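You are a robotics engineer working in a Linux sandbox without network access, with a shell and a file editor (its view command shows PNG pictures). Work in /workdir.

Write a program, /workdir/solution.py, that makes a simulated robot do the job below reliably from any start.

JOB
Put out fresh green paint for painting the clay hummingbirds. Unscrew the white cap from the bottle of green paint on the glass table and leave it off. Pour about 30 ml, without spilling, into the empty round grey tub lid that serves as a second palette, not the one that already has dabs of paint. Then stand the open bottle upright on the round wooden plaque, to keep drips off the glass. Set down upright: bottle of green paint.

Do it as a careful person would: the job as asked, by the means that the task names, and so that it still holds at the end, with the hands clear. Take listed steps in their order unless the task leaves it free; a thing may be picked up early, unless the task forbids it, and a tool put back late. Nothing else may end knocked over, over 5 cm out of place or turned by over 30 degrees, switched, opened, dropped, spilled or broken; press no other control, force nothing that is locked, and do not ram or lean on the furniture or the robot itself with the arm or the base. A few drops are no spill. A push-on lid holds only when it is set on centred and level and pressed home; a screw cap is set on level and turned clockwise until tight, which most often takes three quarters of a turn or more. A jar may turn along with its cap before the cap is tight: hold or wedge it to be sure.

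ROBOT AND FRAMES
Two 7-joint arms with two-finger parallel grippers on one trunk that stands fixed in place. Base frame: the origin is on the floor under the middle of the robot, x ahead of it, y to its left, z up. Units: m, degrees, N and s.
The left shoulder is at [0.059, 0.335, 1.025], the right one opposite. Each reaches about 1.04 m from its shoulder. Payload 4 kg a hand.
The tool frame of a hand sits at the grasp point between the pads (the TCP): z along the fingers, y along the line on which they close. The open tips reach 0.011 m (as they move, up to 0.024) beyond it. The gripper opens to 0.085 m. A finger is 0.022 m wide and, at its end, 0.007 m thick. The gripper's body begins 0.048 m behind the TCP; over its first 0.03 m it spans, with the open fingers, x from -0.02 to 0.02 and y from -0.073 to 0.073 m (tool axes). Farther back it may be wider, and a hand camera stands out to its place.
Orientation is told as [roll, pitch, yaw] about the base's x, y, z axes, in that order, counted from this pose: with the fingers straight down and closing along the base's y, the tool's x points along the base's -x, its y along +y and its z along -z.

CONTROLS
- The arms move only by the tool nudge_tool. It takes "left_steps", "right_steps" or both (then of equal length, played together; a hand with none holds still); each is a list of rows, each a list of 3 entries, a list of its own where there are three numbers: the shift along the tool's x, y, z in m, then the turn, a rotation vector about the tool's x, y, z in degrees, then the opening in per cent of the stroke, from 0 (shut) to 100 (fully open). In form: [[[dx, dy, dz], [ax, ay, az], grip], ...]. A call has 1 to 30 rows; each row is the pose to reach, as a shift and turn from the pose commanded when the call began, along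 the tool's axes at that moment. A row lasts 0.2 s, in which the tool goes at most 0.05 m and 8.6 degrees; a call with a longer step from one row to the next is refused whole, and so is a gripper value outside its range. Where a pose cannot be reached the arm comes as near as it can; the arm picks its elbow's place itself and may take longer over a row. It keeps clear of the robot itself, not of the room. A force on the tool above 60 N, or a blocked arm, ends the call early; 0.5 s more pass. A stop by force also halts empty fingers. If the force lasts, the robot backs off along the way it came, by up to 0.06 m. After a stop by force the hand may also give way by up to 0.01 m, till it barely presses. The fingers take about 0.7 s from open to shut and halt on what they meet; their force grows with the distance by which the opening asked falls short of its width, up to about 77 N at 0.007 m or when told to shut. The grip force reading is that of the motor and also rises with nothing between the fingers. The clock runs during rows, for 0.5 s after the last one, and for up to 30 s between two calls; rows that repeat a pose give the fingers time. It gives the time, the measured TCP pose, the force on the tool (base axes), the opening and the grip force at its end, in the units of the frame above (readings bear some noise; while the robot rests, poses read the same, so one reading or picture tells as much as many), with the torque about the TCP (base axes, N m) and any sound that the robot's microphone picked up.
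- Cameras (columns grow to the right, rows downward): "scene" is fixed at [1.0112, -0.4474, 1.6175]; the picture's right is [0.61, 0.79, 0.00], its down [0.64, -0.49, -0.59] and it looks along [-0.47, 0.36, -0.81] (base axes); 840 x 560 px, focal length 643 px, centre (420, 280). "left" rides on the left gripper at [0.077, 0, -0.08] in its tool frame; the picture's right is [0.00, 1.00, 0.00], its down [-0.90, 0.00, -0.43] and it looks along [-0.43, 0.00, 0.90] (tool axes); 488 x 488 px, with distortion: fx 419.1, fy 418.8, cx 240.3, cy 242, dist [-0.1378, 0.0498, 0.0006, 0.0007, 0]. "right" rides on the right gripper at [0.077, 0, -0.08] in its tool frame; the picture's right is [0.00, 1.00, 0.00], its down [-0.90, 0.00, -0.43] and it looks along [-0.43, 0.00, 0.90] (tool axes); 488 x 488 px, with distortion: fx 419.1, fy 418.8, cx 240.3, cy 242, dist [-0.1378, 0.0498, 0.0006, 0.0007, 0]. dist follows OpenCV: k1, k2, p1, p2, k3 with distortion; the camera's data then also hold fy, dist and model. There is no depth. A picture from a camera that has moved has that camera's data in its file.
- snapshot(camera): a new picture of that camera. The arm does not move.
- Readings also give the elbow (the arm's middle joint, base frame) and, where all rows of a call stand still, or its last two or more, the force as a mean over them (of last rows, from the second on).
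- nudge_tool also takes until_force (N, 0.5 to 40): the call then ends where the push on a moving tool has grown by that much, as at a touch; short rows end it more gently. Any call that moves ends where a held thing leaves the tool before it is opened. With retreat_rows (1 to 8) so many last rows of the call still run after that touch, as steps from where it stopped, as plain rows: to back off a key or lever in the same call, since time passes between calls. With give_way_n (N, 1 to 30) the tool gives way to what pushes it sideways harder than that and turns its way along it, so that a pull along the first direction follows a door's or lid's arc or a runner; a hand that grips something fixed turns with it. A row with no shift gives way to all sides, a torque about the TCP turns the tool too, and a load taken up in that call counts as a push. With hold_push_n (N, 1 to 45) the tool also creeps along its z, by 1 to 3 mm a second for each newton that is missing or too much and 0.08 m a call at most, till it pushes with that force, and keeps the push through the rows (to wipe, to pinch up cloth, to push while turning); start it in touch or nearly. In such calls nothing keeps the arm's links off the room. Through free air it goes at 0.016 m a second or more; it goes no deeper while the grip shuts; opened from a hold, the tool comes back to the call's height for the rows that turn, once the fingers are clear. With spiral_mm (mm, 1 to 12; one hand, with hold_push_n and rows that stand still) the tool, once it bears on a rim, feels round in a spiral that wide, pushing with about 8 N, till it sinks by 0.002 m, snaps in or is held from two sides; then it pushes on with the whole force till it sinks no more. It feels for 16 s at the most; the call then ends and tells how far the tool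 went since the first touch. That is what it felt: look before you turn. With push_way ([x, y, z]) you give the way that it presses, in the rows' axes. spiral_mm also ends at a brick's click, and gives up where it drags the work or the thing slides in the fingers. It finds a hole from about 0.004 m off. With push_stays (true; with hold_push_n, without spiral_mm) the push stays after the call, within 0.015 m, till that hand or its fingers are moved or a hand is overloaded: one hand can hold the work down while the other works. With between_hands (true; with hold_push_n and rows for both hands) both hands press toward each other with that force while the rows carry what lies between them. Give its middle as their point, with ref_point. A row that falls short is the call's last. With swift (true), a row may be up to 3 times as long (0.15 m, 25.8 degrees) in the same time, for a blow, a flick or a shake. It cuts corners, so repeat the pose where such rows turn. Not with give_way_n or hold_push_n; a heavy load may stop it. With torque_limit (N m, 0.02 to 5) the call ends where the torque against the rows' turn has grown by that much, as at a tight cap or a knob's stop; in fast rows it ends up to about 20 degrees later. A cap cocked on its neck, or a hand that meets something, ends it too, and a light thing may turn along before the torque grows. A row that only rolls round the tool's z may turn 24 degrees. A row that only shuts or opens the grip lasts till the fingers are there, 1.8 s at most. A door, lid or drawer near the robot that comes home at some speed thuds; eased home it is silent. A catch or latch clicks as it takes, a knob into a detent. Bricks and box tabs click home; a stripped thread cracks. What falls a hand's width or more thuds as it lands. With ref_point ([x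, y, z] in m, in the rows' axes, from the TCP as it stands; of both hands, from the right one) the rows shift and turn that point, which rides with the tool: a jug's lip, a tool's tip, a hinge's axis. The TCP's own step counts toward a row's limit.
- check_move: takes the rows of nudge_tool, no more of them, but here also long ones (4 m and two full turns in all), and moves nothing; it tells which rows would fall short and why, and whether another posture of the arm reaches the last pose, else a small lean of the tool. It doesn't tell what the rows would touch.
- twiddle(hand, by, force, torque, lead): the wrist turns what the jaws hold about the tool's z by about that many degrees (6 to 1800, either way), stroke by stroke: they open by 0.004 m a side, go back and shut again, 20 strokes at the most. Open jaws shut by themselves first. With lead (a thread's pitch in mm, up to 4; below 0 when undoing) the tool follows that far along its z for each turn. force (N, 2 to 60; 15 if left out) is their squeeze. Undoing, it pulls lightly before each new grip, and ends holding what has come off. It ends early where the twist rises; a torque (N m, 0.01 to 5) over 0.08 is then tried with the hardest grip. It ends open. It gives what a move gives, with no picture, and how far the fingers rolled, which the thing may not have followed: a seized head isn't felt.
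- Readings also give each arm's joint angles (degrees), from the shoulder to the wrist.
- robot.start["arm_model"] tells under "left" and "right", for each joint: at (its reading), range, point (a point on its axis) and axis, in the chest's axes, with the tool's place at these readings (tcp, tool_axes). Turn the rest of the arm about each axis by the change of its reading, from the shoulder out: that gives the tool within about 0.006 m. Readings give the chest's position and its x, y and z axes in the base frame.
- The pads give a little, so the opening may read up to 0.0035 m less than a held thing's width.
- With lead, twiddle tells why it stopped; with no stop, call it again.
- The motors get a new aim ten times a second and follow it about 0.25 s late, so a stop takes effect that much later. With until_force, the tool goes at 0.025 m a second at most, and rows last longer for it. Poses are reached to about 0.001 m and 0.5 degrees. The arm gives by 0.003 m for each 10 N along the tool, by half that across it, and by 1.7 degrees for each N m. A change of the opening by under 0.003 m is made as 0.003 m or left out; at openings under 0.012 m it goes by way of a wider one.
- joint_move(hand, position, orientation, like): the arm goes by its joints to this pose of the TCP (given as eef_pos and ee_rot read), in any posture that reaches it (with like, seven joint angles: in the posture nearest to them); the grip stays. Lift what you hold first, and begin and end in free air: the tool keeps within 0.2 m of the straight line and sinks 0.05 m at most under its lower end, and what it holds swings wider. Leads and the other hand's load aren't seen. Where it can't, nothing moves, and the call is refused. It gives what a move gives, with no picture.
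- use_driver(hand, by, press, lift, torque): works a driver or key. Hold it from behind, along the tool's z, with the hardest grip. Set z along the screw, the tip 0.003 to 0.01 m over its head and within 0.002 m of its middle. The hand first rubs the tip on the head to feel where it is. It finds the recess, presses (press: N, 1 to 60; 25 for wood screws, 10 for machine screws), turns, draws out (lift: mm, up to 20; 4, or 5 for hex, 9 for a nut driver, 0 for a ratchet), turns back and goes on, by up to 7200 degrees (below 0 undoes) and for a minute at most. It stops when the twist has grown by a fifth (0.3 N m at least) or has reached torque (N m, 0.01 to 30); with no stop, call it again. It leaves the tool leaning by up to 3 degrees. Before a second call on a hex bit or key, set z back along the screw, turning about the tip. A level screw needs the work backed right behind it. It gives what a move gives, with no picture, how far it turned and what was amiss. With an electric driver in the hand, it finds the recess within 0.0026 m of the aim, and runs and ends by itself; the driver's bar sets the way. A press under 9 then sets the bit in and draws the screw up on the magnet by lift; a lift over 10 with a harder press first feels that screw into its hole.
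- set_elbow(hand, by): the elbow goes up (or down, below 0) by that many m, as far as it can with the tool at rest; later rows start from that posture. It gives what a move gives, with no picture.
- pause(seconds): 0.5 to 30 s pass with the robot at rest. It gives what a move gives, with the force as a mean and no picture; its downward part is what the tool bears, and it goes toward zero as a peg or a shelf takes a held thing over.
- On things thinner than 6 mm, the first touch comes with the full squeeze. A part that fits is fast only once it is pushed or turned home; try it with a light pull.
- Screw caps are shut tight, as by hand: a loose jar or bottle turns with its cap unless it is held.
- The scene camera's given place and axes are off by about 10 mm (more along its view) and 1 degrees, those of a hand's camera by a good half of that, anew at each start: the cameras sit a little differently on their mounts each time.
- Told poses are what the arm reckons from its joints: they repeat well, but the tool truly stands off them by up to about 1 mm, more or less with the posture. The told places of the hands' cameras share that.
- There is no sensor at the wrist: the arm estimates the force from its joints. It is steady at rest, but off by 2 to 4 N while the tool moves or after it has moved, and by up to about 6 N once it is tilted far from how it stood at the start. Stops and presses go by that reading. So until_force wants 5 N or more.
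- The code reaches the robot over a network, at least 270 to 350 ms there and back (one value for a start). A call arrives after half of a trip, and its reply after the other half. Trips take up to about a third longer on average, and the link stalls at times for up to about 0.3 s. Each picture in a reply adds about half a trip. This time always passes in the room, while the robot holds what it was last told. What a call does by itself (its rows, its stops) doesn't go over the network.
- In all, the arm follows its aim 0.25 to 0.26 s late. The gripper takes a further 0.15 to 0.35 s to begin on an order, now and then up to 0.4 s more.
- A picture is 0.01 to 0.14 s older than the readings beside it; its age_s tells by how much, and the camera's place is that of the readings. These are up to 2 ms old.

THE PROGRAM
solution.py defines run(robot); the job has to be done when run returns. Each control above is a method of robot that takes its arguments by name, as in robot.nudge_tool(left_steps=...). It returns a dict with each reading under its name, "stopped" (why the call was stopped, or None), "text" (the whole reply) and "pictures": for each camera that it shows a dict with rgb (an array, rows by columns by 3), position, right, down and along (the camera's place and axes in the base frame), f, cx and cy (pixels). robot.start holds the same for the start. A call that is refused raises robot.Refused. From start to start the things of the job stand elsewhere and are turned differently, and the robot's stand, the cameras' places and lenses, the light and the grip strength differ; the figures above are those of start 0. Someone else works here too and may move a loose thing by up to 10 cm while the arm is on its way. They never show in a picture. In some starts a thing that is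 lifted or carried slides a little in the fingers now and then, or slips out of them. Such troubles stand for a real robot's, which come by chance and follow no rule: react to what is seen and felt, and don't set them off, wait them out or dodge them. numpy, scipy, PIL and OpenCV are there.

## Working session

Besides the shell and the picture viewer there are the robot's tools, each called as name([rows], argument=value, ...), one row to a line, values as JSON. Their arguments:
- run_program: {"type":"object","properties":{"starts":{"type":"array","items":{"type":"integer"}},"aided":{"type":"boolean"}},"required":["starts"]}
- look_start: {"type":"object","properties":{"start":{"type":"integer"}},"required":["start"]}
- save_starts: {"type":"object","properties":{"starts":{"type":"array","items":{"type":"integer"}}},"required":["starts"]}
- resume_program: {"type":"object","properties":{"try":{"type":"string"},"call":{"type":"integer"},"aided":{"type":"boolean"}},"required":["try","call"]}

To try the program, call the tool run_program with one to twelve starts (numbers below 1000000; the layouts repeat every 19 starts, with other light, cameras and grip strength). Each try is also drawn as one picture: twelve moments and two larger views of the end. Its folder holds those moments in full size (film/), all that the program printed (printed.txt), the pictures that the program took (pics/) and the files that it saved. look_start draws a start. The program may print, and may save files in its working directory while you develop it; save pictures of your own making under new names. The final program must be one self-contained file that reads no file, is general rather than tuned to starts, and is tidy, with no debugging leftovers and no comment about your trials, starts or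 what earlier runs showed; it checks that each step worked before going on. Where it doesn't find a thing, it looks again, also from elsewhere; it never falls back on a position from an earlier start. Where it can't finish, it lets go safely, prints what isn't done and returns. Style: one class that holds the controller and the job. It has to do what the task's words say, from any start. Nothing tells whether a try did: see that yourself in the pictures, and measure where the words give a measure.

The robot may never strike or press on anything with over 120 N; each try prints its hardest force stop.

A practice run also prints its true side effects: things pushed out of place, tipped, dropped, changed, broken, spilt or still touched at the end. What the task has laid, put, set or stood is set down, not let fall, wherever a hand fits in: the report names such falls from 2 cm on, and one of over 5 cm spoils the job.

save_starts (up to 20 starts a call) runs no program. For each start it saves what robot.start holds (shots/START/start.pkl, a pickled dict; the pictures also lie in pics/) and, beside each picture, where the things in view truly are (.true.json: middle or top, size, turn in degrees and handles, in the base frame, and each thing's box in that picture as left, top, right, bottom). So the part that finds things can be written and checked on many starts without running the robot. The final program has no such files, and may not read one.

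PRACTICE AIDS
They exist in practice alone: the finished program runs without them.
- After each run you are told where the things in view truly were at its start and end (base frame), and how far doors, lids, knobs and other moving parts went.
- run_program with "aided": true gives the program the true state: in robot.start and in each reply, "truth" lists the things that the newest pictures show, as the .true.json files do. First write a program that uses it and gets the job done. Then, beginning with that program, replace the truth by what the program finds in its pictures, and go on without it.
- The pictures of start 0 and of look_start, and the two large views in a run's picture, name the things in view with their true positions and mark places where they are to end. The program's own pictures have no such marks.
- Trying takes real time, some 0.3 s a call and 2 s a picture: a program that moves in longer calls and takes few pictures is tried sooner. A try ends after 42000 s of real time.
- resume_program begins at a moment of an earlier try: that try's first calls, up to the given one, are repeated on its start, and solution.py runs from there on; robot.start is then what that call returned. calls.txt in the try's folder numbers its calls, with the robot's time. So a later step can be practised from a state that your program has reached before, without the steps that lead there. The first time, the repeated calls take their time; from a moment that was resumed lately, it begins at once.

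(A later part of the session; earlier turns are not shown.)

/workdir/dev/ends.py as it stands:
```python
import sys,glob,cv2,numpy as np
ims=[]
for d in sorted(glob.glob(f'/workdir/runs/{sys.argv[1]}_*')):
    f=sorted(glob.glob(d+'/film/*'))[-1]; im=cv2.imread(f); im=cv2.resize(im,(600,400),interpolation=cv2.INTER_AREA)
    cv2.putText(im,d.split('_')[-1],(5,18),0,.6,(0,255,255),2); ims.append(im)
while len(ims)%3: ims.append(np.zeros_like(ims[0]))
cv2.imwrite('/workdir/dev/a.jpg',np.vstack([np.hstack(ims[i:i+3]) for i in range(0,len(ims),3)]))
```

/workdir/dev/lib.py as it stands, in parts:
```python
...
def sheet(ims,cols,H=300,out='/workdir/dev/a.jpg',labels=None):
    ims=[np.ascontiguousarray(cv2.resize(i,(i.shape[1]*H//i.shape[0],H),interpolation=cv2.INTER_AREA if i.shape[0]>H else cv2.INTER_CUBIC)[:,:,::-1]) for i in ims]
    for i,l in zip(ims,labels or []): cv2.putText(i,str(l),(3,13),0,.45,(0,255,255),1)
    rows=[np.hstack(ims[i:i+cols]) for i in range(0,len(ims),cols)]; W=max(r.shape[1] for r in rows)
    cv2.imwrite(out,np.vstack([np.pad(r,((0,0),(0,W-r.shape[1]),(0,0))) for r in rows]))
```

run_program(starts=[136,137,138,139,140,141,142,143,144,145,146,147], aided=false)

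```text
start 136: the program ran to its end; ended at 298 s after 142 calls; force stops 0; side effects: none; picture: runs/039_start136/film.png
truly, at the start (base frame, m): bottle of green paint middle [0.672, 0.145, 0.801], turned -142.0 degrees; spare tub lid middle [0.843, -0.069, 0.745], turned 33.0 degrees; round wooden plaque middle [0.678, -0.312, 0.746], turned -158.0 degrees; bottle cap middle [0.672, 0.145, 0.857], turned -142.0 degrees
truly, at the end (base frame, m): bottle of green paint middle [0.677, -0.31, 0.813], turned -134.0 degrees; spare tub lid middle [0.843, -0.069, 0.745], turned 33.0 degrees; round wooden plaque middle [0.678, -0.312, 0.746], turned -158.0 degrees; bottle cap middle [0.905, -0.295, 0.857], turned -80.0 degrees; bottle cap middle [0.908, -0.23, 0.857], turned -100.0 degrees; bottle of yellow paint middle [0.905, -0.295, 0.801], turned -80.0 degrees; bottle of orange paint middle [0.908, -0.23, 0.801], turned -100.0 degrees; bottle cap middle [0.962, -0.285, 0.857], turned -70.0 degrees; bottle of blue paint middle [0.962, -0.285, 0.801], turned -70.0 degrees; turntable plate middle [0.97, -0.48, 0.787], turned to -0.0 degrees (shut 0.0, open 360.0); used-up paint tub middle [0.9, -0.605, 0.755], turned 20.0 degrees; painting turntable middle [0.97, -0.48, 0.76], turned 0.0 degrees
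truly, parts that move: turntable plate turns from 0 (shut) to 360 (open) degrees: -0 at the start, -0 to -0 on the way, -0 at the end
Done. About 29 ml of paint are in the lid.

start 137: the program ran to its end; ended at 273 s after 138 calls; force stops 0; side effects: none; picture: runs/039_start137/film.png
truly, at the start (base frame, m): bottle of green paint middle [0.869, 0.038, 0.801], turned -60.0 degrees; spare tub lid middle [0.756, 0.342, 0.745], turned -44.0 degrees; round wooden plaque middle [0.756, -0.266, 0.746], turned 4.0 degrees; bottle cap middle [0.905, -0.195, 0.857], turned -80.0 degrees; bottle cap middle [0.908, -0.13, 0.857], turned -100.0 degrees; bottle cap middle [0.869, 0.038, 0.857], turned -60.0 degrees; bottle of yellow paint middle [0.905, -0.195, 0.801], turned -80.0 degrees; bottle of orange paint middle [0.908, -0.13, 0.801], turned -100.0 degrees
truly, at the end (base frame, m): bottle of green paint middle [0.756, -0.265, 0.813], turned -86.0 degrees; spare tub lid middle [0.756, 0.342, 0.745], turned -44.0 degrees; round wooden plaque middle [0.756, -0.266, 0.746], turned 4.0 degrees; bottle cap middle [0.908, -0.13, 0.857], turned -100.0 degrees; bottle cap middle [0.905, -0.195, 0.857], turned -80.0 degrees; bottle of yellow paint middle [0.905, -0.195, 0.801], turned -80.0 degrees; bottle of orange paint middle [0.908, -0.13, 0.801], turned -100.0 degrees; bottle cap middle [0.962, -0.185, 0.857], turned -70.0 degrees; bottle of blue paint middle [0.962, -0.185, 0.801], turned -70.0 degrees; turntable plate middle [0.97, -0.38, 0.787], turned to -0.0 degrees (shut 0.0, open 360.0); painting turntable middle [0.97, -0.38, 0.76], turned 0.0 degrees; used-up paint tub middle [0.9, -0.505, 0.755], turned 20.0 degrees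; bottle cap middle [0.649, 0.27, 0.749], turned -100.0 degrees
truly, parts that move: turntable plate turns from 0 (shut) to 360 (open) degrees: -0 at the start, -0 to -0 on the way, -0 at the end; ink pad lid turns from 0 (shut) to 180 (open) degrees: -0 at the start, -0 to -0 on the way, -0 at the end
Done. About 29 ml of paint are in the lid.

start 138: the program ran to its end; ended at 253 s after 127 calls; force stops 0; side effects: none; picture: runs/039_start138/film.png
truly, at the start (base frame, m): bottle of green paint middle [0.674, -0.033, 0.801], turned 139.0 degrees; spare tub lid middle [0.761, 0.254, 0.745], turned -109.0 degrees; round wooden plaque middle [0.81, -0.143, 0.746], turned 156.0 degrees; bottle cap middle [0.674, -0.033, 0.857], turned 139.0 degrees
truly, at the end (base frame, m): bottle of green paint middle [0.81, -0.14, 0.813], turned 142.0 degrees; spare tub lid middle [0.761, 0.254, 0.745], turned -109.0 degrees; round wooden plaque middle [0.81, -0.143, 0.746], turned 156.0 degrees; bottle cap middle [0.908, -0.18, 0.857], turned -100.0 degrees; bottle cap middle [0.905, -0.245, 0.857], turned -80.0 degrees; bottle of orange paint middle [0.908, -0.18, 0.801], turned -100.0 degrees; bottle of yellow paint middle [0.905, -0.245, 0.801], turned -80.0 degrees; bottle cap middle [0.962, -0.235, 0.857], turned -70.0 degrees; bottle of blue paint middle [0.962, -0.235, 0.801], turned -70.0 degrees; wooden stirring stick middle [0.918, 0.239, 0.814], turned 8.0 degrees; brush jar middle [0.93, 0.23, 0.797], turned 0.0 degrees; bottle cap middle [0.652, 0.311, 0.749], turned 110.0 degrees; bare clay hummingbird middle [1.023, 0.13, 0.764], turned -160.0 degrees; turntable plate middle [0.97, -0.43, 0.787], turned to -0.0 degrees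 (shut 0.0, open 360.0); pot lid middle [0.925, 0.38, 0.787], turned -90.0 degrees; painting turntable middle [0.97, -0.43, 0.76], turned 0.0 degrees
truly, parts that move: turntable plate turns from 0 (shut) to 360 (open) degrees: -0 at the start, -0 to -0 on the way, -0 at the end
Done. About 29 ml of paint are in the lid.

start 139: the program ran to its end; ended at 309 s after 146 calls; force stops 0; side effects: none; picture: runs/039_start139/film.png
truly, at the start (base frame, m): bottle of green paint middle [0.805, -0.06, 0.801], turned -81.0 degrees; spare tub lid middle [0.804, 0.061, 0.745], turned -9.0 degrees; round wooden plaque middle [0.767, -0.296, 0.746], turned -8.0 degrees; bottle cap middle [0.805, -0.06, 0.857], turned -81.0 degrees
truly, at the end (base frame, m): bottle of green paint middle [0.767, -0.294, 0.813], turned -117.0 degrees; spare tub lid middle [0.804, 0.061, 0.745], turned -9.0 degrees; round wooden plaque middle [0.767, -0.296, 0.746], turned -8.0 degrees; bottle cap middle [0.958, -0.18, 0.857], turned -100.0 degrees; bottle cap middle [0.955, -0.245, 0.857], turned -80.0 degrees; bottle of yellow paint middle [0.955, -0.245, 0.801], turned -80.0 degrees; bottle of orange paint middle [0.958, -0.18, 0.801], turned -100.0 degrees; bottle cap middle [1.012, -0.235, 0.857], turned -70.0 degrees; bottle of blue paint middle [1.012, -0.235, 0.801], turned -70.0 degrees; turntable plate middle [1.02, -0.43, 0.787], turned to -0.0 degrees (shut 0.0, open 360.0); painting turntable middle [1.02, -0.43, 0.76], turned 0.0 degrees; used-up paint tub middle [0.95, -0.555, 0.755], turned 20.0 degrees
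truly, parts that move: turntable plate turns from 0 (shut) to 360 (open) degrees: -0 at the start, -0 to -0 on the way, -0 at the end; ink pad lid turns from 0 (shut) to 180 (open) degrees: -0 at the start, -0 to -0 on the way, -0 at the end
Done. About 28 ml of paint are in the lid.

start 140: the program ran to its end; ended at 293 s after 144 calls; force stops 0; side effects: none; picture: runs/039_start140/film.png
truly, at the start (base frame, m): bottle of green paint middle [0.703, 0.05, 0.801], turned 27.0 degrees; spare tub lid middle [0.808, 0.169, 0.745], turned 88.0 degrees; round wooden plaque middle [0.733, -0.214, 0.746], turned -46.0 degrees; bottle cap middle [0.703, 0.05, 0.857], turned 27.0 degrees
truly, at the end (base frame, m): bottle of green paint middle [0.733, -0.212, 0.813], turned -4.0 degrees; spare tub lid middle [0.808, 0.169, 0.745], turned 88.0 degrees; round wooden plaque middle [0.733, -0.214, 0.746], turned -46.0 degrees; bottle cap middle [0.958, -0.18, 0.857], turned -100.0 degrees; bottle cap middle [0.955, -0.245, 0.857], turned -80.0 degrees; bottle of orange paint middle [0.958, -0.18, 0.801], turned -100.0 degrees; bottle of yellow paint middle [0.955, -0.245, 0.801], turned -80.0 degrees; bottle cap middle [1.012, -0.235, 0.857], turned -70.0 degrees; wooden stirring stick middle [0.968, 0.239, 0.814], turned 8.0 degrees; bottle of blue paint middle [1.012, -0.235, 0.801], turned -70.0 degrees; brush jar middle [0.98, 0.23, 0.797], turned 0.0 degrees; bottle cap middle [0.699, 0.349, 0.749], turned -11.0 degrees
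truly, parts that move: turntable plate turns from 0 (shut) to 360 (open) degrees: -0 at the start, -0 to -0 on the way, -0 at the end
Done. About 30 ml of paint are in the lid.

start 141: the program ran to its end; ended at 269 s after 132 calls; force stops 0; side effects: none; picture: runs/039_start141/film.png
truly, at the start (base frame, m): bottle of green paint middle [0.729, -0.008, 0.801], turned -114.0 degrees; spare tub lid middle [0.78, 0.309, 0.745], turned -56.0 degrees; round wooden plaque middle [0.803, -0.107, 0.746], turned 175.0 degrees; bottle cap middle [0.729, -0.008, 0.857], turned -114.0 degrees; bottle cap middle [0.905, -0.245, 0.857], turned -80.0 degrees; bottle cap middle [0.908, -0.18, 0.857], turned -100.0 degrees
truly, at the end (base frame, m): bottle of green paint middle [0.804, -0.107, 0.813], turned -122.0 degrees; spare tub lid middle [0.78, 0.309, 0.745], turned -56.0 degrees; round wooden plaque middle [0.803, -0.107, 0.746], turned 175.0 degrees; bottle cap middle [0.908, -0.18, 0.857], turned -100.0 degrees; bottle cap middle [0.905, -0.245, 0.857], turned -80.0 degrees; bottle of orange paint middle [0.908, -0.18, 0.801], turned -100.0 degrees; bottle of yellow paint middle [0.905, -0.245, 0.801], turned -80.0 degrees; bottle cap middle [0.962, -0.235, 0.857], turned -70.0 degrees; wooden stirring stick middle [0.918, 0.239, 0.814], turned 8.0 degrees; bottle cap middle [0.653, 0.231, 0.749], turned -154.0 degrees; brush jar middle [0.93, 0.23, 0.797], turned 0.0 degrees; bottle of blue paint middle [0.962, -0.235, 0.801], turned -70.0 degrees; bare clay hummingbird middle [1.023, 0.13, 0.764], turned -160.0 degrees; pot lid middle [0.925, 0.38, 0.787], turned -90.0 degrees; pot of red paint middle [0.925, 0.38, 0.765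], turned -90.0 degrees; turntable plate middle [0.97, -0.43, 0.787], turned to -0.0 degrees (shut 0.0, open 360.0)
truly, parts that move: turntable plate turns from 0 (shut) to 360 (open) degrees: -0 at the start, -0 to -0 on the way, -0 at the end
Done. About 31 ml of paint are in the lid.

start 142: the program ran to its end; ended at 246 s after 115 calls; force stops 0; side effects: none; picture: runs/039_start142/film.png
truly, at the start (base frame, m): bottle of green paint middle [0.68, 0.092, 0.801], turned -62.0 degrees; spare tub lid middle [0.789, -0.045, 0.745], turned -50.0 degrees; round wooden plaque middle [0.754, -0.239, 0.746], turned -133.0 degrees; bottle cap middle [0.68, 0.092, 0.857], turned -62.0 degrees; bottle cap middle [0.908, -0.23, 0.857], turned -100.0 degrees; bottle cap middle [0.905, -0.295, 0.857], turned -80.0 degrees
truly, at the end (base frame, m): bottle of green paint middle [0.754, -0.237, 0.813], turned -93.0 degrees; spare tub lid middle [0.789, -0.045, 0.745], turned -50.0 degrees; round wooden plaque middle [0.754, -0.239, 0.746], turned -133.0 degrees; bottle cap middle [0.908, -0.23, 0.857], turned -100.0 degrees; bottle cap middle [0.905, -0.295, 0.857], turned -80.0 degrees; bottle of orange paint middle [0.908, -0.23, 0.801], turned -100.0 degrees; bottle of yellow paint middle [0.905, -0.295, 0.801], turned -80.0 degrees; bottle cap middle [0.962, -0.285, 0.857], turned -70.0 degrees; bottle of blue paint middle [0.962, -0.285, 0.801], turned -70.0 degrees; bottle cap middle [0.682, 0.229, 0.749], turned -107.0 degrees; wooden stirring stick middle [0.918, 0.189, 0.814], turned 8.0 degrees; brush jar middle [0.93, 0.18, 0.797], turned 0.0 degrees; bare clay hummingbird middle [1.023, 0.08, 0.764], turned -160.0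 degrees; turntable plate middle [0.97, -0.48, 0.787], turned to -0.0 degrees (shut 0.0, open 360.0)
truly, parts that move: turntable plate turns from 0 (shut) to 360 (open) degrees: -0 at the start, -0 to -0 on the way, -0 at the end
Done. About 30 ml of paint are in the lid.

start 143: the program ran to its end; ended at 243 s after 124 calls; force stops 0; side effects: none; picture: runs/039_start143/film.png
truly, at the start (base frame, m): bottle of green paint middle [0.633, -0.015, 0.801], turned 151.0 degrees; spare tub lid middle [0.811, 0.03, 0.745], turned -88.0 degrees; round wooden plaque middle [0.667, -0.146, 0.746], turned 7.0 degrees; bottle cap middle [0.633, -0.015, 0.857], turned 151.0 degrees
truly, at the end (base frame, m): bottle of green paint middle [0.668, -0.146, 0.813], turned 135.0 degrees; spare tub lid middle [0.811, 0.03, 0.745], turned -88.0 degrees; round wooden plaque middle [0.667, -0.146, 0.746], turned 7.0 degrees; bottle cap middle [0.652, 0.12, 0.749], turned 115.0 degrees; wooden stirring stick middle [0.918, 0.189, 0.814], turned 8.0 degrees; brush jar middle [0.93, 0.18, 0.797], turned 0.0 degrees; bottle cap middle [0.908, -0.23, 0.857], turned -100.0 degrees; bottle cap middle [0.905, -0.295, 0.857], turned -80.0 degrees; bottle of orange paint middle [0.908, -0.23, 0.801], turned -100.0 degrees; bottle of yellow paint middle [0.905, -0.295, 0.801], turned -80.0 degrees; pot lid middle [0.925, 0.33, 0.787], turned -90.0 degrees; bare clay hummingbird middle [1.023, 0.08, 0.764], turned -160.0 degrees; bottle cap middle [0.962, -0.285, 0.857], turned -70.0 degrees; pot of red paint middle [0.925, 0.33, 0.765], turned -90.0 degrees
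Done. About 30 ml of paint are in the lid.

start 144: the program ran to its end; ended at 264 s after 130 calls; force stops 0; side effects: none; picture: runs/039_start144/film.png
truly, at the start (base frame, m): bottle of green paint middle [0.635, 0.04, 0.801], turned -52.0 degrees; spare tub lid middle [0.733, 0.266, 0.745], turned -73.0 degrees; round wooden plaque middle [0.638, -0.334, 0.746], turned 116.0 degrees; bottle cap middle [0.635, 0.04, 0.857], turned -52.0 degrees; bottle cap middle [0.858, -0.23, 0.857], turned -100.0 degrees; bottle cap middle [0.855, -0.295, 0.857], turned -80.0 degrees; bottle of orange paint middle [0.858, -0.23, 0.801], turned -100.0 degrees; bottle of yellow paint middle [0.855, -0.295, 0.801], turned -80.0 degrees; wooden stirring stick middle [0.868, 0.189, 0.814], turned 8.0 degrees; bottle cap middle [0.912, -0.285, 0.857], turned -70.0 degrees
truly, at the end (base frame, m): bottle of green paint middle [0.637, -0.333, 0.813], turned -30.0 degrees; spare tub lid middle [0.733, 0.266, 0.745], turned -73.0 degrees; round wooden plaque middle [0.638, -0.334, 0.746], turned 116.0 degrees; bottle cap middle [0.855, -0.295, 0.857], turned -80.0 degrees; bottle of yellow paint middle [0.855, -0.295, 0.801], turned -80.0 degrees; bottle cap middle [0.858, -0.23, 0.857], turned -100.0 degrees; bottle of orange paint middle [0.858, -0.23, 0.801], turned -100.0 degrees; bottle cap middle [0.912, -0.285, 0.857], turned -70.0 degrees; bottle of blue paint middle [0.912, -0.285, 0.801], turned -70.0 degrees; turntable plate middle [0.92, -0.48, 0.787], turned to -0.0 degrees (shut 0.0, open 360.0); used-up paint tub middle [0.85, -0.605, 0.755], turned 20.0 degrees; painting turntable middle [0.92, -0.48, 0.76], turned 0.0 degrees
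truly, parts that move: turntable plate turns from 0 (shut) to 360 (open) degrees: -0 at the start, -0 to -0 on the way, -0 at the end
Done. About 31 ml of paint are in the lid.

start 145: the program ran to its end; ended at 258 s after 136 calls; force stops 0; side effects: none; picture: runs/039_start145/film.png
truly, at the start (base frame, m): bottle of green paint middle [0.861, -0.253, 0.801], turned 126.0 degrees; spare tub lid middle [0.92, 0.008, 0.745], turned 7.0 degrees; round wooden plaque middle [0.735, -0.126, 0.746], turned -110.0 degrees; bottle cap middle [0.861, -0.253, 0.857], turned 126.0 degrees
truly, at the end (base frame, m): bottle of green paint middle [0.736, -0.124, 0.813], turned 128.0 degrees; spare tub lid middle [0.92, 0.008, 0.745], turned 7.0 degrees; round wooden plaque middle [0.735, -0.126, 0.746], turned -110.0 degrees; wooden stirring stick middle [0.968, 0.189, 0.814], turned 8.0 degrees; bottle cap middle [0.958, -0.23, 0.857], turned -100.0 degrees; brush jar middle [0.98, 0.18, 0.797], turned 0.0 degrees; bottle cap middle [0.955, -0.295, 0.857], turned -80.0 degrees; bottle of orange paint middle [0.958, -0.23, 0.801], turned -100.0 degrees; bottle of yellow paint middle [0.955, -0.295, 0.801], turned -80.0 degrees; bottle cap middle [1.012, -0.285, 0.857], turned -70.0 degrees; pot lid middle [0.975, 0.33, 0.787], turned -90.0 degrees; bottle of blue paint middle [1.012, -0.285, 0.801], turned -70.0 degrees; bare clay hummingbird middle [1.073, 0.08, 0.764], turned -160.0 degrees
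truly, parts that move: turntable plate turns from 0 (shut) to 360 (open) degrees: -0 at the start, -0 to -0 on the way, -0 at the end; ink pad lid turns from 0 (shut) to 180 (open) degrees: -0 at the start, -0 to -0 on the way, -0 at the end
Done. About 32 ml of paint are in the lid.

start 146: the program ran to its end; ended at 272 s after 138 calls; force stops 0; side effects: none; picture: runs/039_start146/film.png
truly, at the start (base frame, m): bottle of green paint middle [0.829, 0.019, 0.801], turned 12.0 degrees; spare tub lid middle [0.684, 0.306, 0.745], turned -77.0 degrees; round wooden plaque middle [0.806, -0.394, 0.746], turned -127.0 degrees
truly, at the end (base frame, m): bottle of green paint middle [0.807, -0.391, 0.813], turned -16.0 degrees; spare tub lid middle [0.684, 0.306, 0.745], turned -77.0 degrees; round wooden plaque middle [0.806, -0.394, 0.746], turned -127.0 degrees; bottle cap middle [0.908, -0.18, 0.857], turned -100.0 degrees; bottle cap middle [0.905, -0.245, 0.857], turned -80.0 degrees; bottle cap middle [0.962, -0.235, 0.857], turned -70.0 degrees; bottle of orange paint middle [0.908, -0.18, 0.801], turned -100.0 degrees; bottle of yellow paint middle [0.905, -0.245, 0.801], turned -80.0 degrees; turntable plate middle [0.97, -0.43, 0.787], turned to -0.0 degrees (shut 0.0, open 360.0); bottle of blue paint middle [0.962, -0.235, 0.801], turned -70.0 degrees; used-up paint tub middle [0.9, -0.555, 0.755], turned 20.0 degrees; painting turntable middle [0.97, -0.43, 0.76], turned 0.0 degrees
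truly, parts that move: turntable plate turns from 0 (shut) to 360 (open) degrees: -0 at the start, -0 to -0 on the way, -0 at the end; ink pad lid turns from 0 (shut) to 180 (open) degrees: -0 at the start, -0 to -0 on the way, -0 at the end
Done. About 29 ml of paint are in the lid.

start 147: the program ran to its end; ended at 280 s after 138 calls; force stops 0; side effects: none; picture: runs/039_start147/film.png
truly, at the start (base frame, m): bottle of green paint middle [0.744, -0.102, 0.801], turned -167.0 degrees; spare tub lid middle [0.7, 0.334, 0.745], turned -51.0 degrees; round wooden plaque middle [0.794, -0.383, 0.746], turned 4.0 degrees; bottle cap middle [0.744, -0.102, 0.857], turned -167.0 degrees; bottle cap middle [0.905, -0.295, 0.857], turned -80.0 degrees; bottle cap middle [0.908, -0.23, 0.857], turned -100.0 degrees
truly, at the end (base frame, m): bottle of green paint middle [0.791, -0.381, 0.813], turned -177.0 degrees; spare tub lid middle [0.7, 0.334, 0.745], turned -51.0 degrees; round wooden plaque middle [0.794, -0.383, 0.746], turned 4.0 degrees; bottle cap middle [0.908, -0.23, 0.857], turned -100.0 degrees; bottle cap middle [0.905, -0.295, 0.857], turned -80.0 degrees; bottle of yellow paint middle [0.905, -0.295, 0.801], turned -80.0 degrees; bottle of orange paint middle [0.908, -0.23, 0.801], turned -100.0 degrees; bottle cap middle [0.962, -0.285, 0.857], turned -70.0 degrees; bottle of blue paint middle [0.962, -0.285, 0.801], turned -70.0 degrees; turntable plate middle [0.97, -0.48, 0.787], turned to -0.0 degrees (shut 0.0, open 360.0); painting turntable middle [0.97, -0.48, 0.76], turned 0.0 degrees; used-up paint tub middle [0.9, -0.605, 0.755], turned 20.0 degrees
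truly, parts that move: turntable plate turns from 0 (shut) to 360 (open) degrees: -0 at the start, -0 to -0 on the way, -0 at the end; ink pad lid turns from 0 (shut) to 180 (open) degrees: -0 at the start, -0 to -0 on the way, -0 at the end
Done. About 28 ml of paint are in the lid.
```

```bash
cd /workdir; cmp solution.py dev/final5.py && cmp solution.py runs/039_start147/solution.py && echo same; cat runs/039_*/printed.txt; cd dev; python ends.py 039
```

```text
same
Done. About 29 ml of paint are in the lid.
Done. About 29 ml of paint are in the lid.
Done. About 29 ml of paint are in the lid.
Done. About 28 ml of paint are in the lid.
Done. About 30 ml of paint are in the lid.
Done. About 31 ml of paint are in the lid.
Done. About 30 ml of paint are in the lid.
Done. About 30 ml of paint are in the lid.
Done. About 31 ml of paint are in the lid.
Done. About 32 ml of paint are in the lid.
Done. About 29 ml of paint are in the lid.
Done. About 28 ml of paint are in the lid.
```

View /workdir/dev/a.jpg

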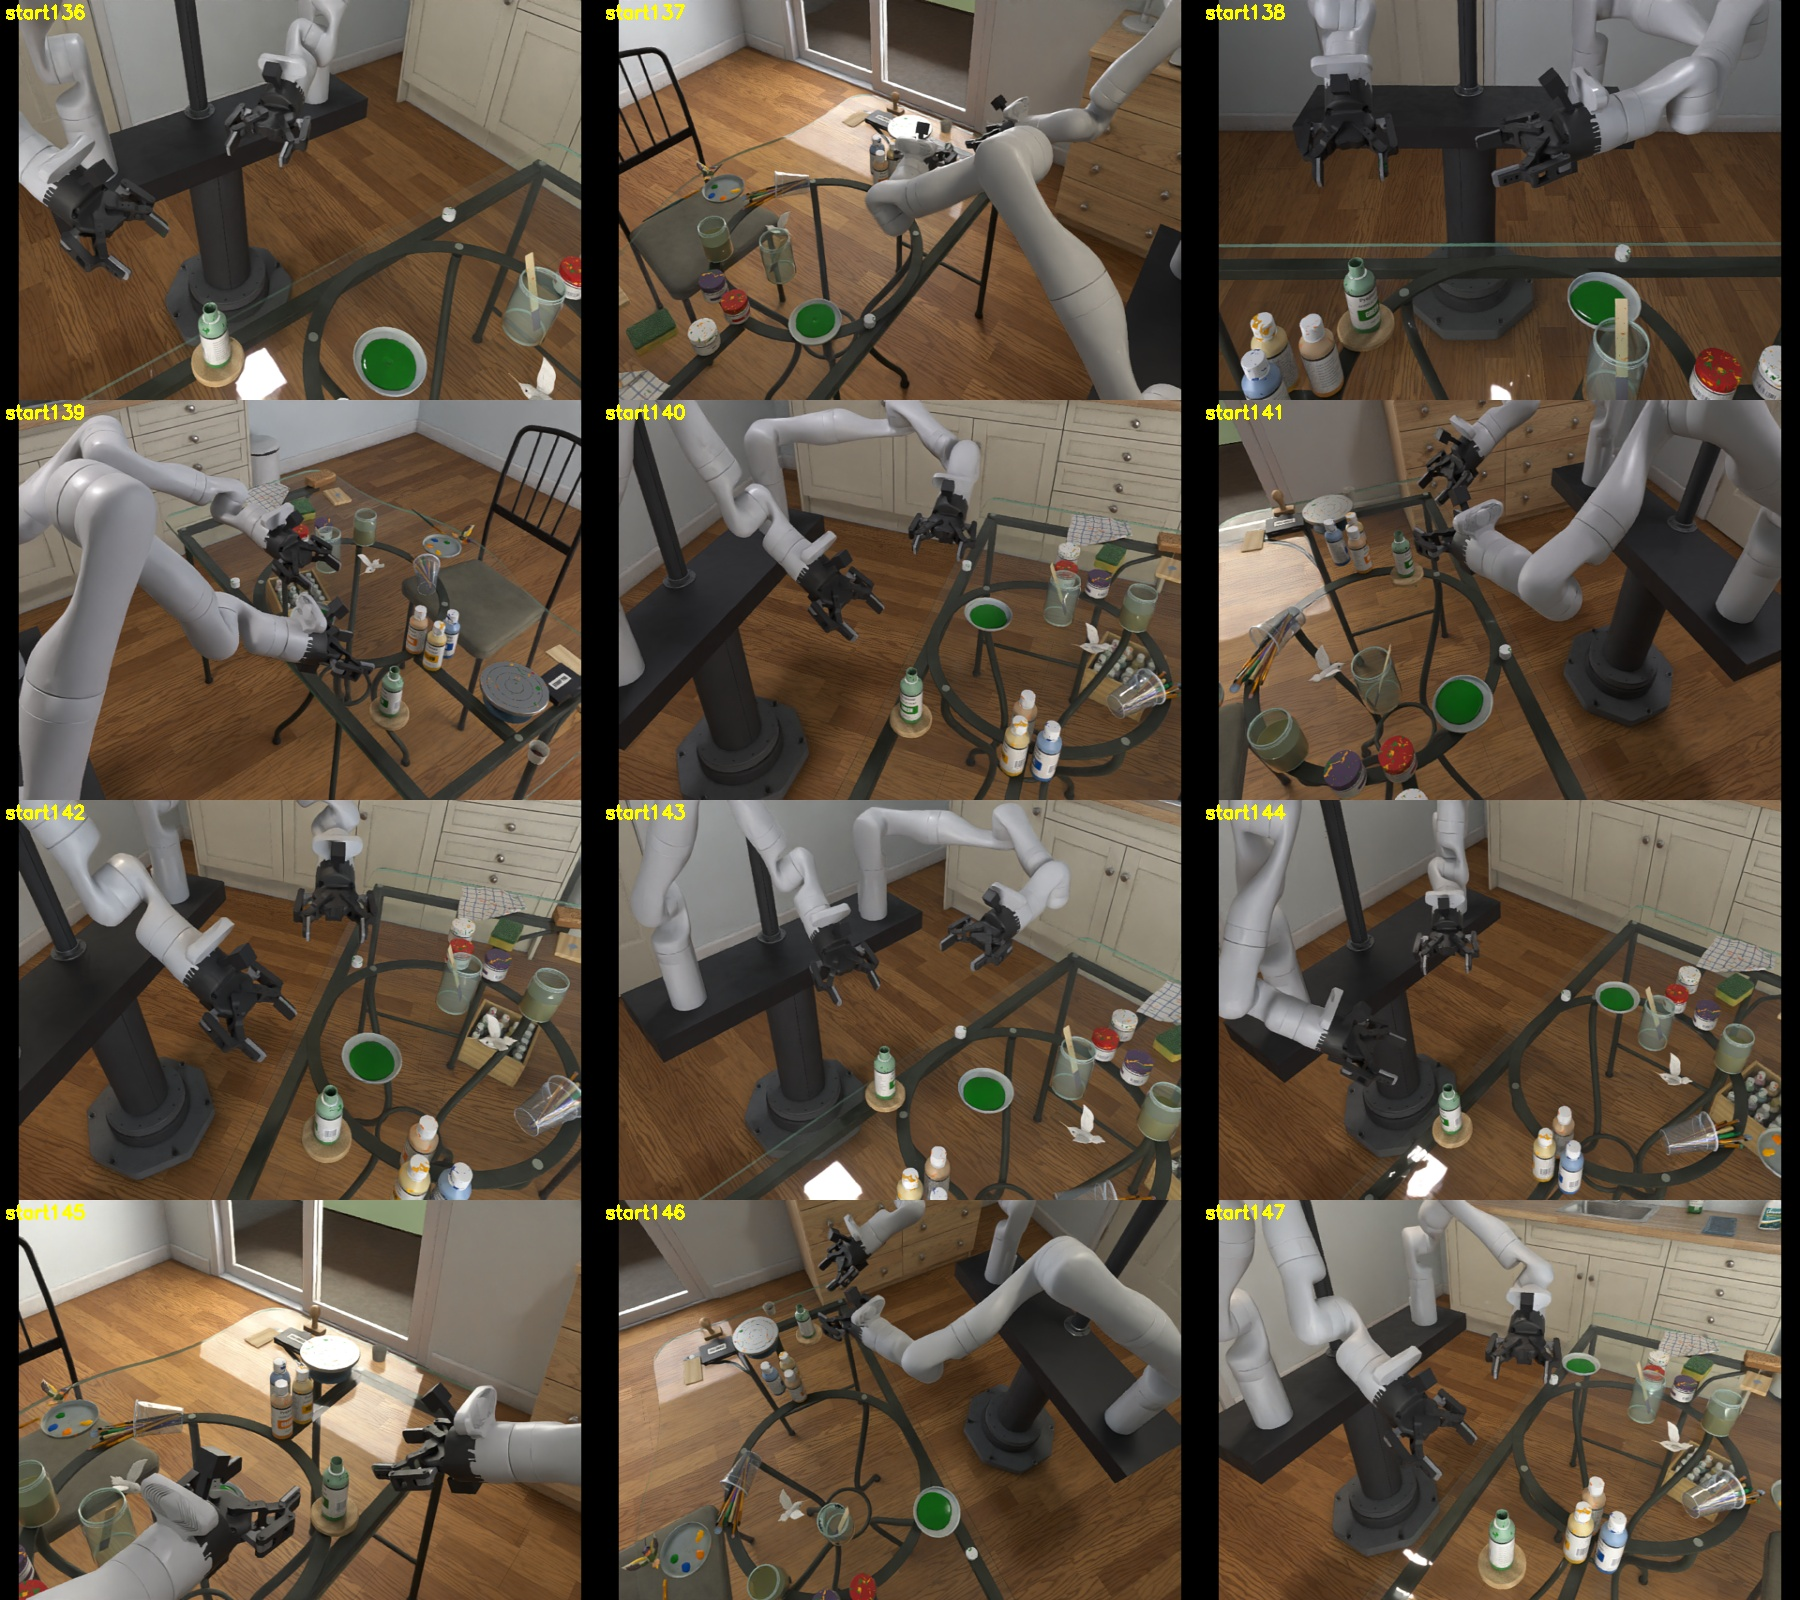

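```bash
cd /workdir/dev; python - <<'EOF'
import glob,cv2,re
from lib import sheet
ims=[];L=[]
def pics(n): return sorted(glob.glob(f'/workdir/runs/039_start{n}/pics/*.png'))
for f in pics(137)[-2:]: ims.append(cv2.imread(f)[:,:,::-1]); L.append('137 '+f.split('/')[-1])
for n in (139,145):
    calls=[l.split() for l in open(f'/workdir/runs/039_start{n}/calls.txt') if l[:1].isdigit()]
    last=max(i for i,c in enumerate(calls) if c[-1]=='pause')
    after=sum(c[-1]=='snapshot' for c in calls[last:])
    for f in pics(n)[-after:][:2]: ims.append(cv2.imread(f)[:,:,::-1]); L.append(f'{n} '+f.split('/')[-1])
sheet(ims,3,420,out='/workdir/dev/b.jpg',labels=L)
EOF
```

```text
(no output)
```

View /workdir/dev/b.jpg

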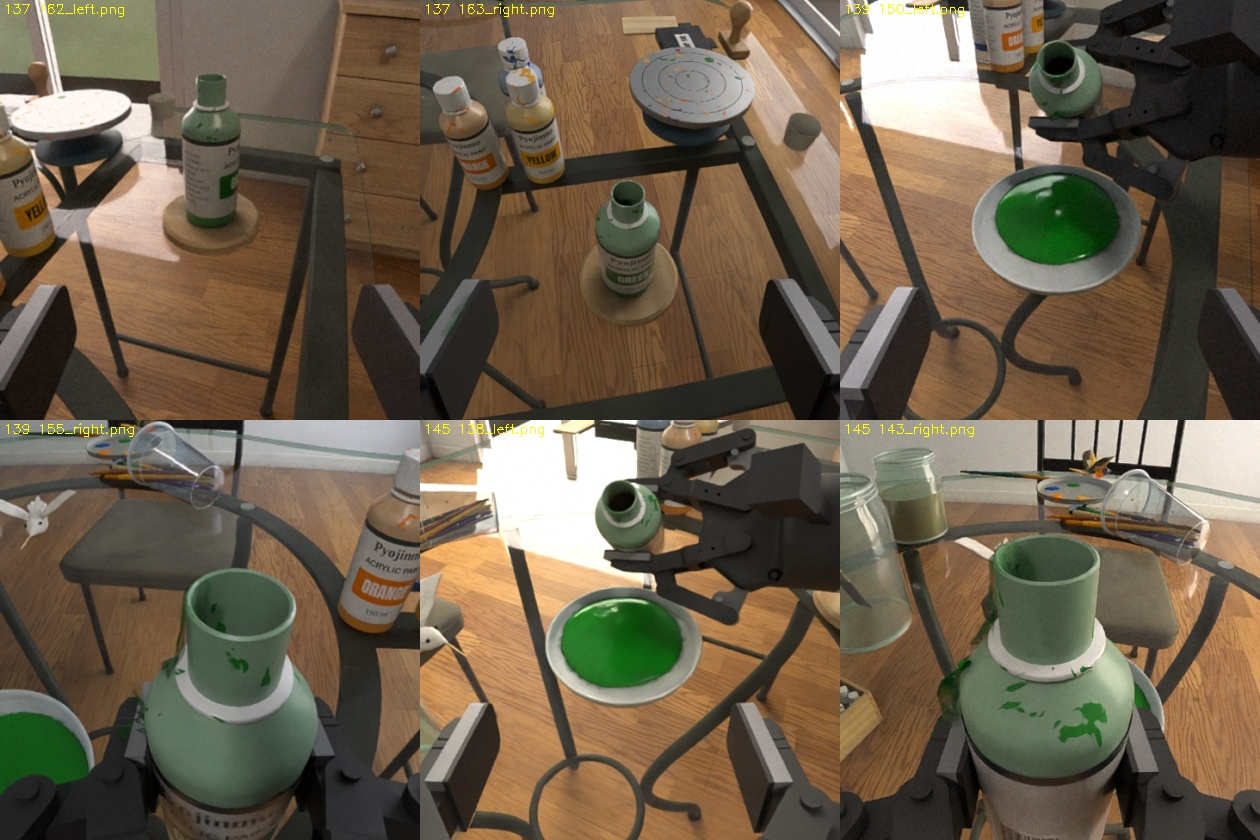

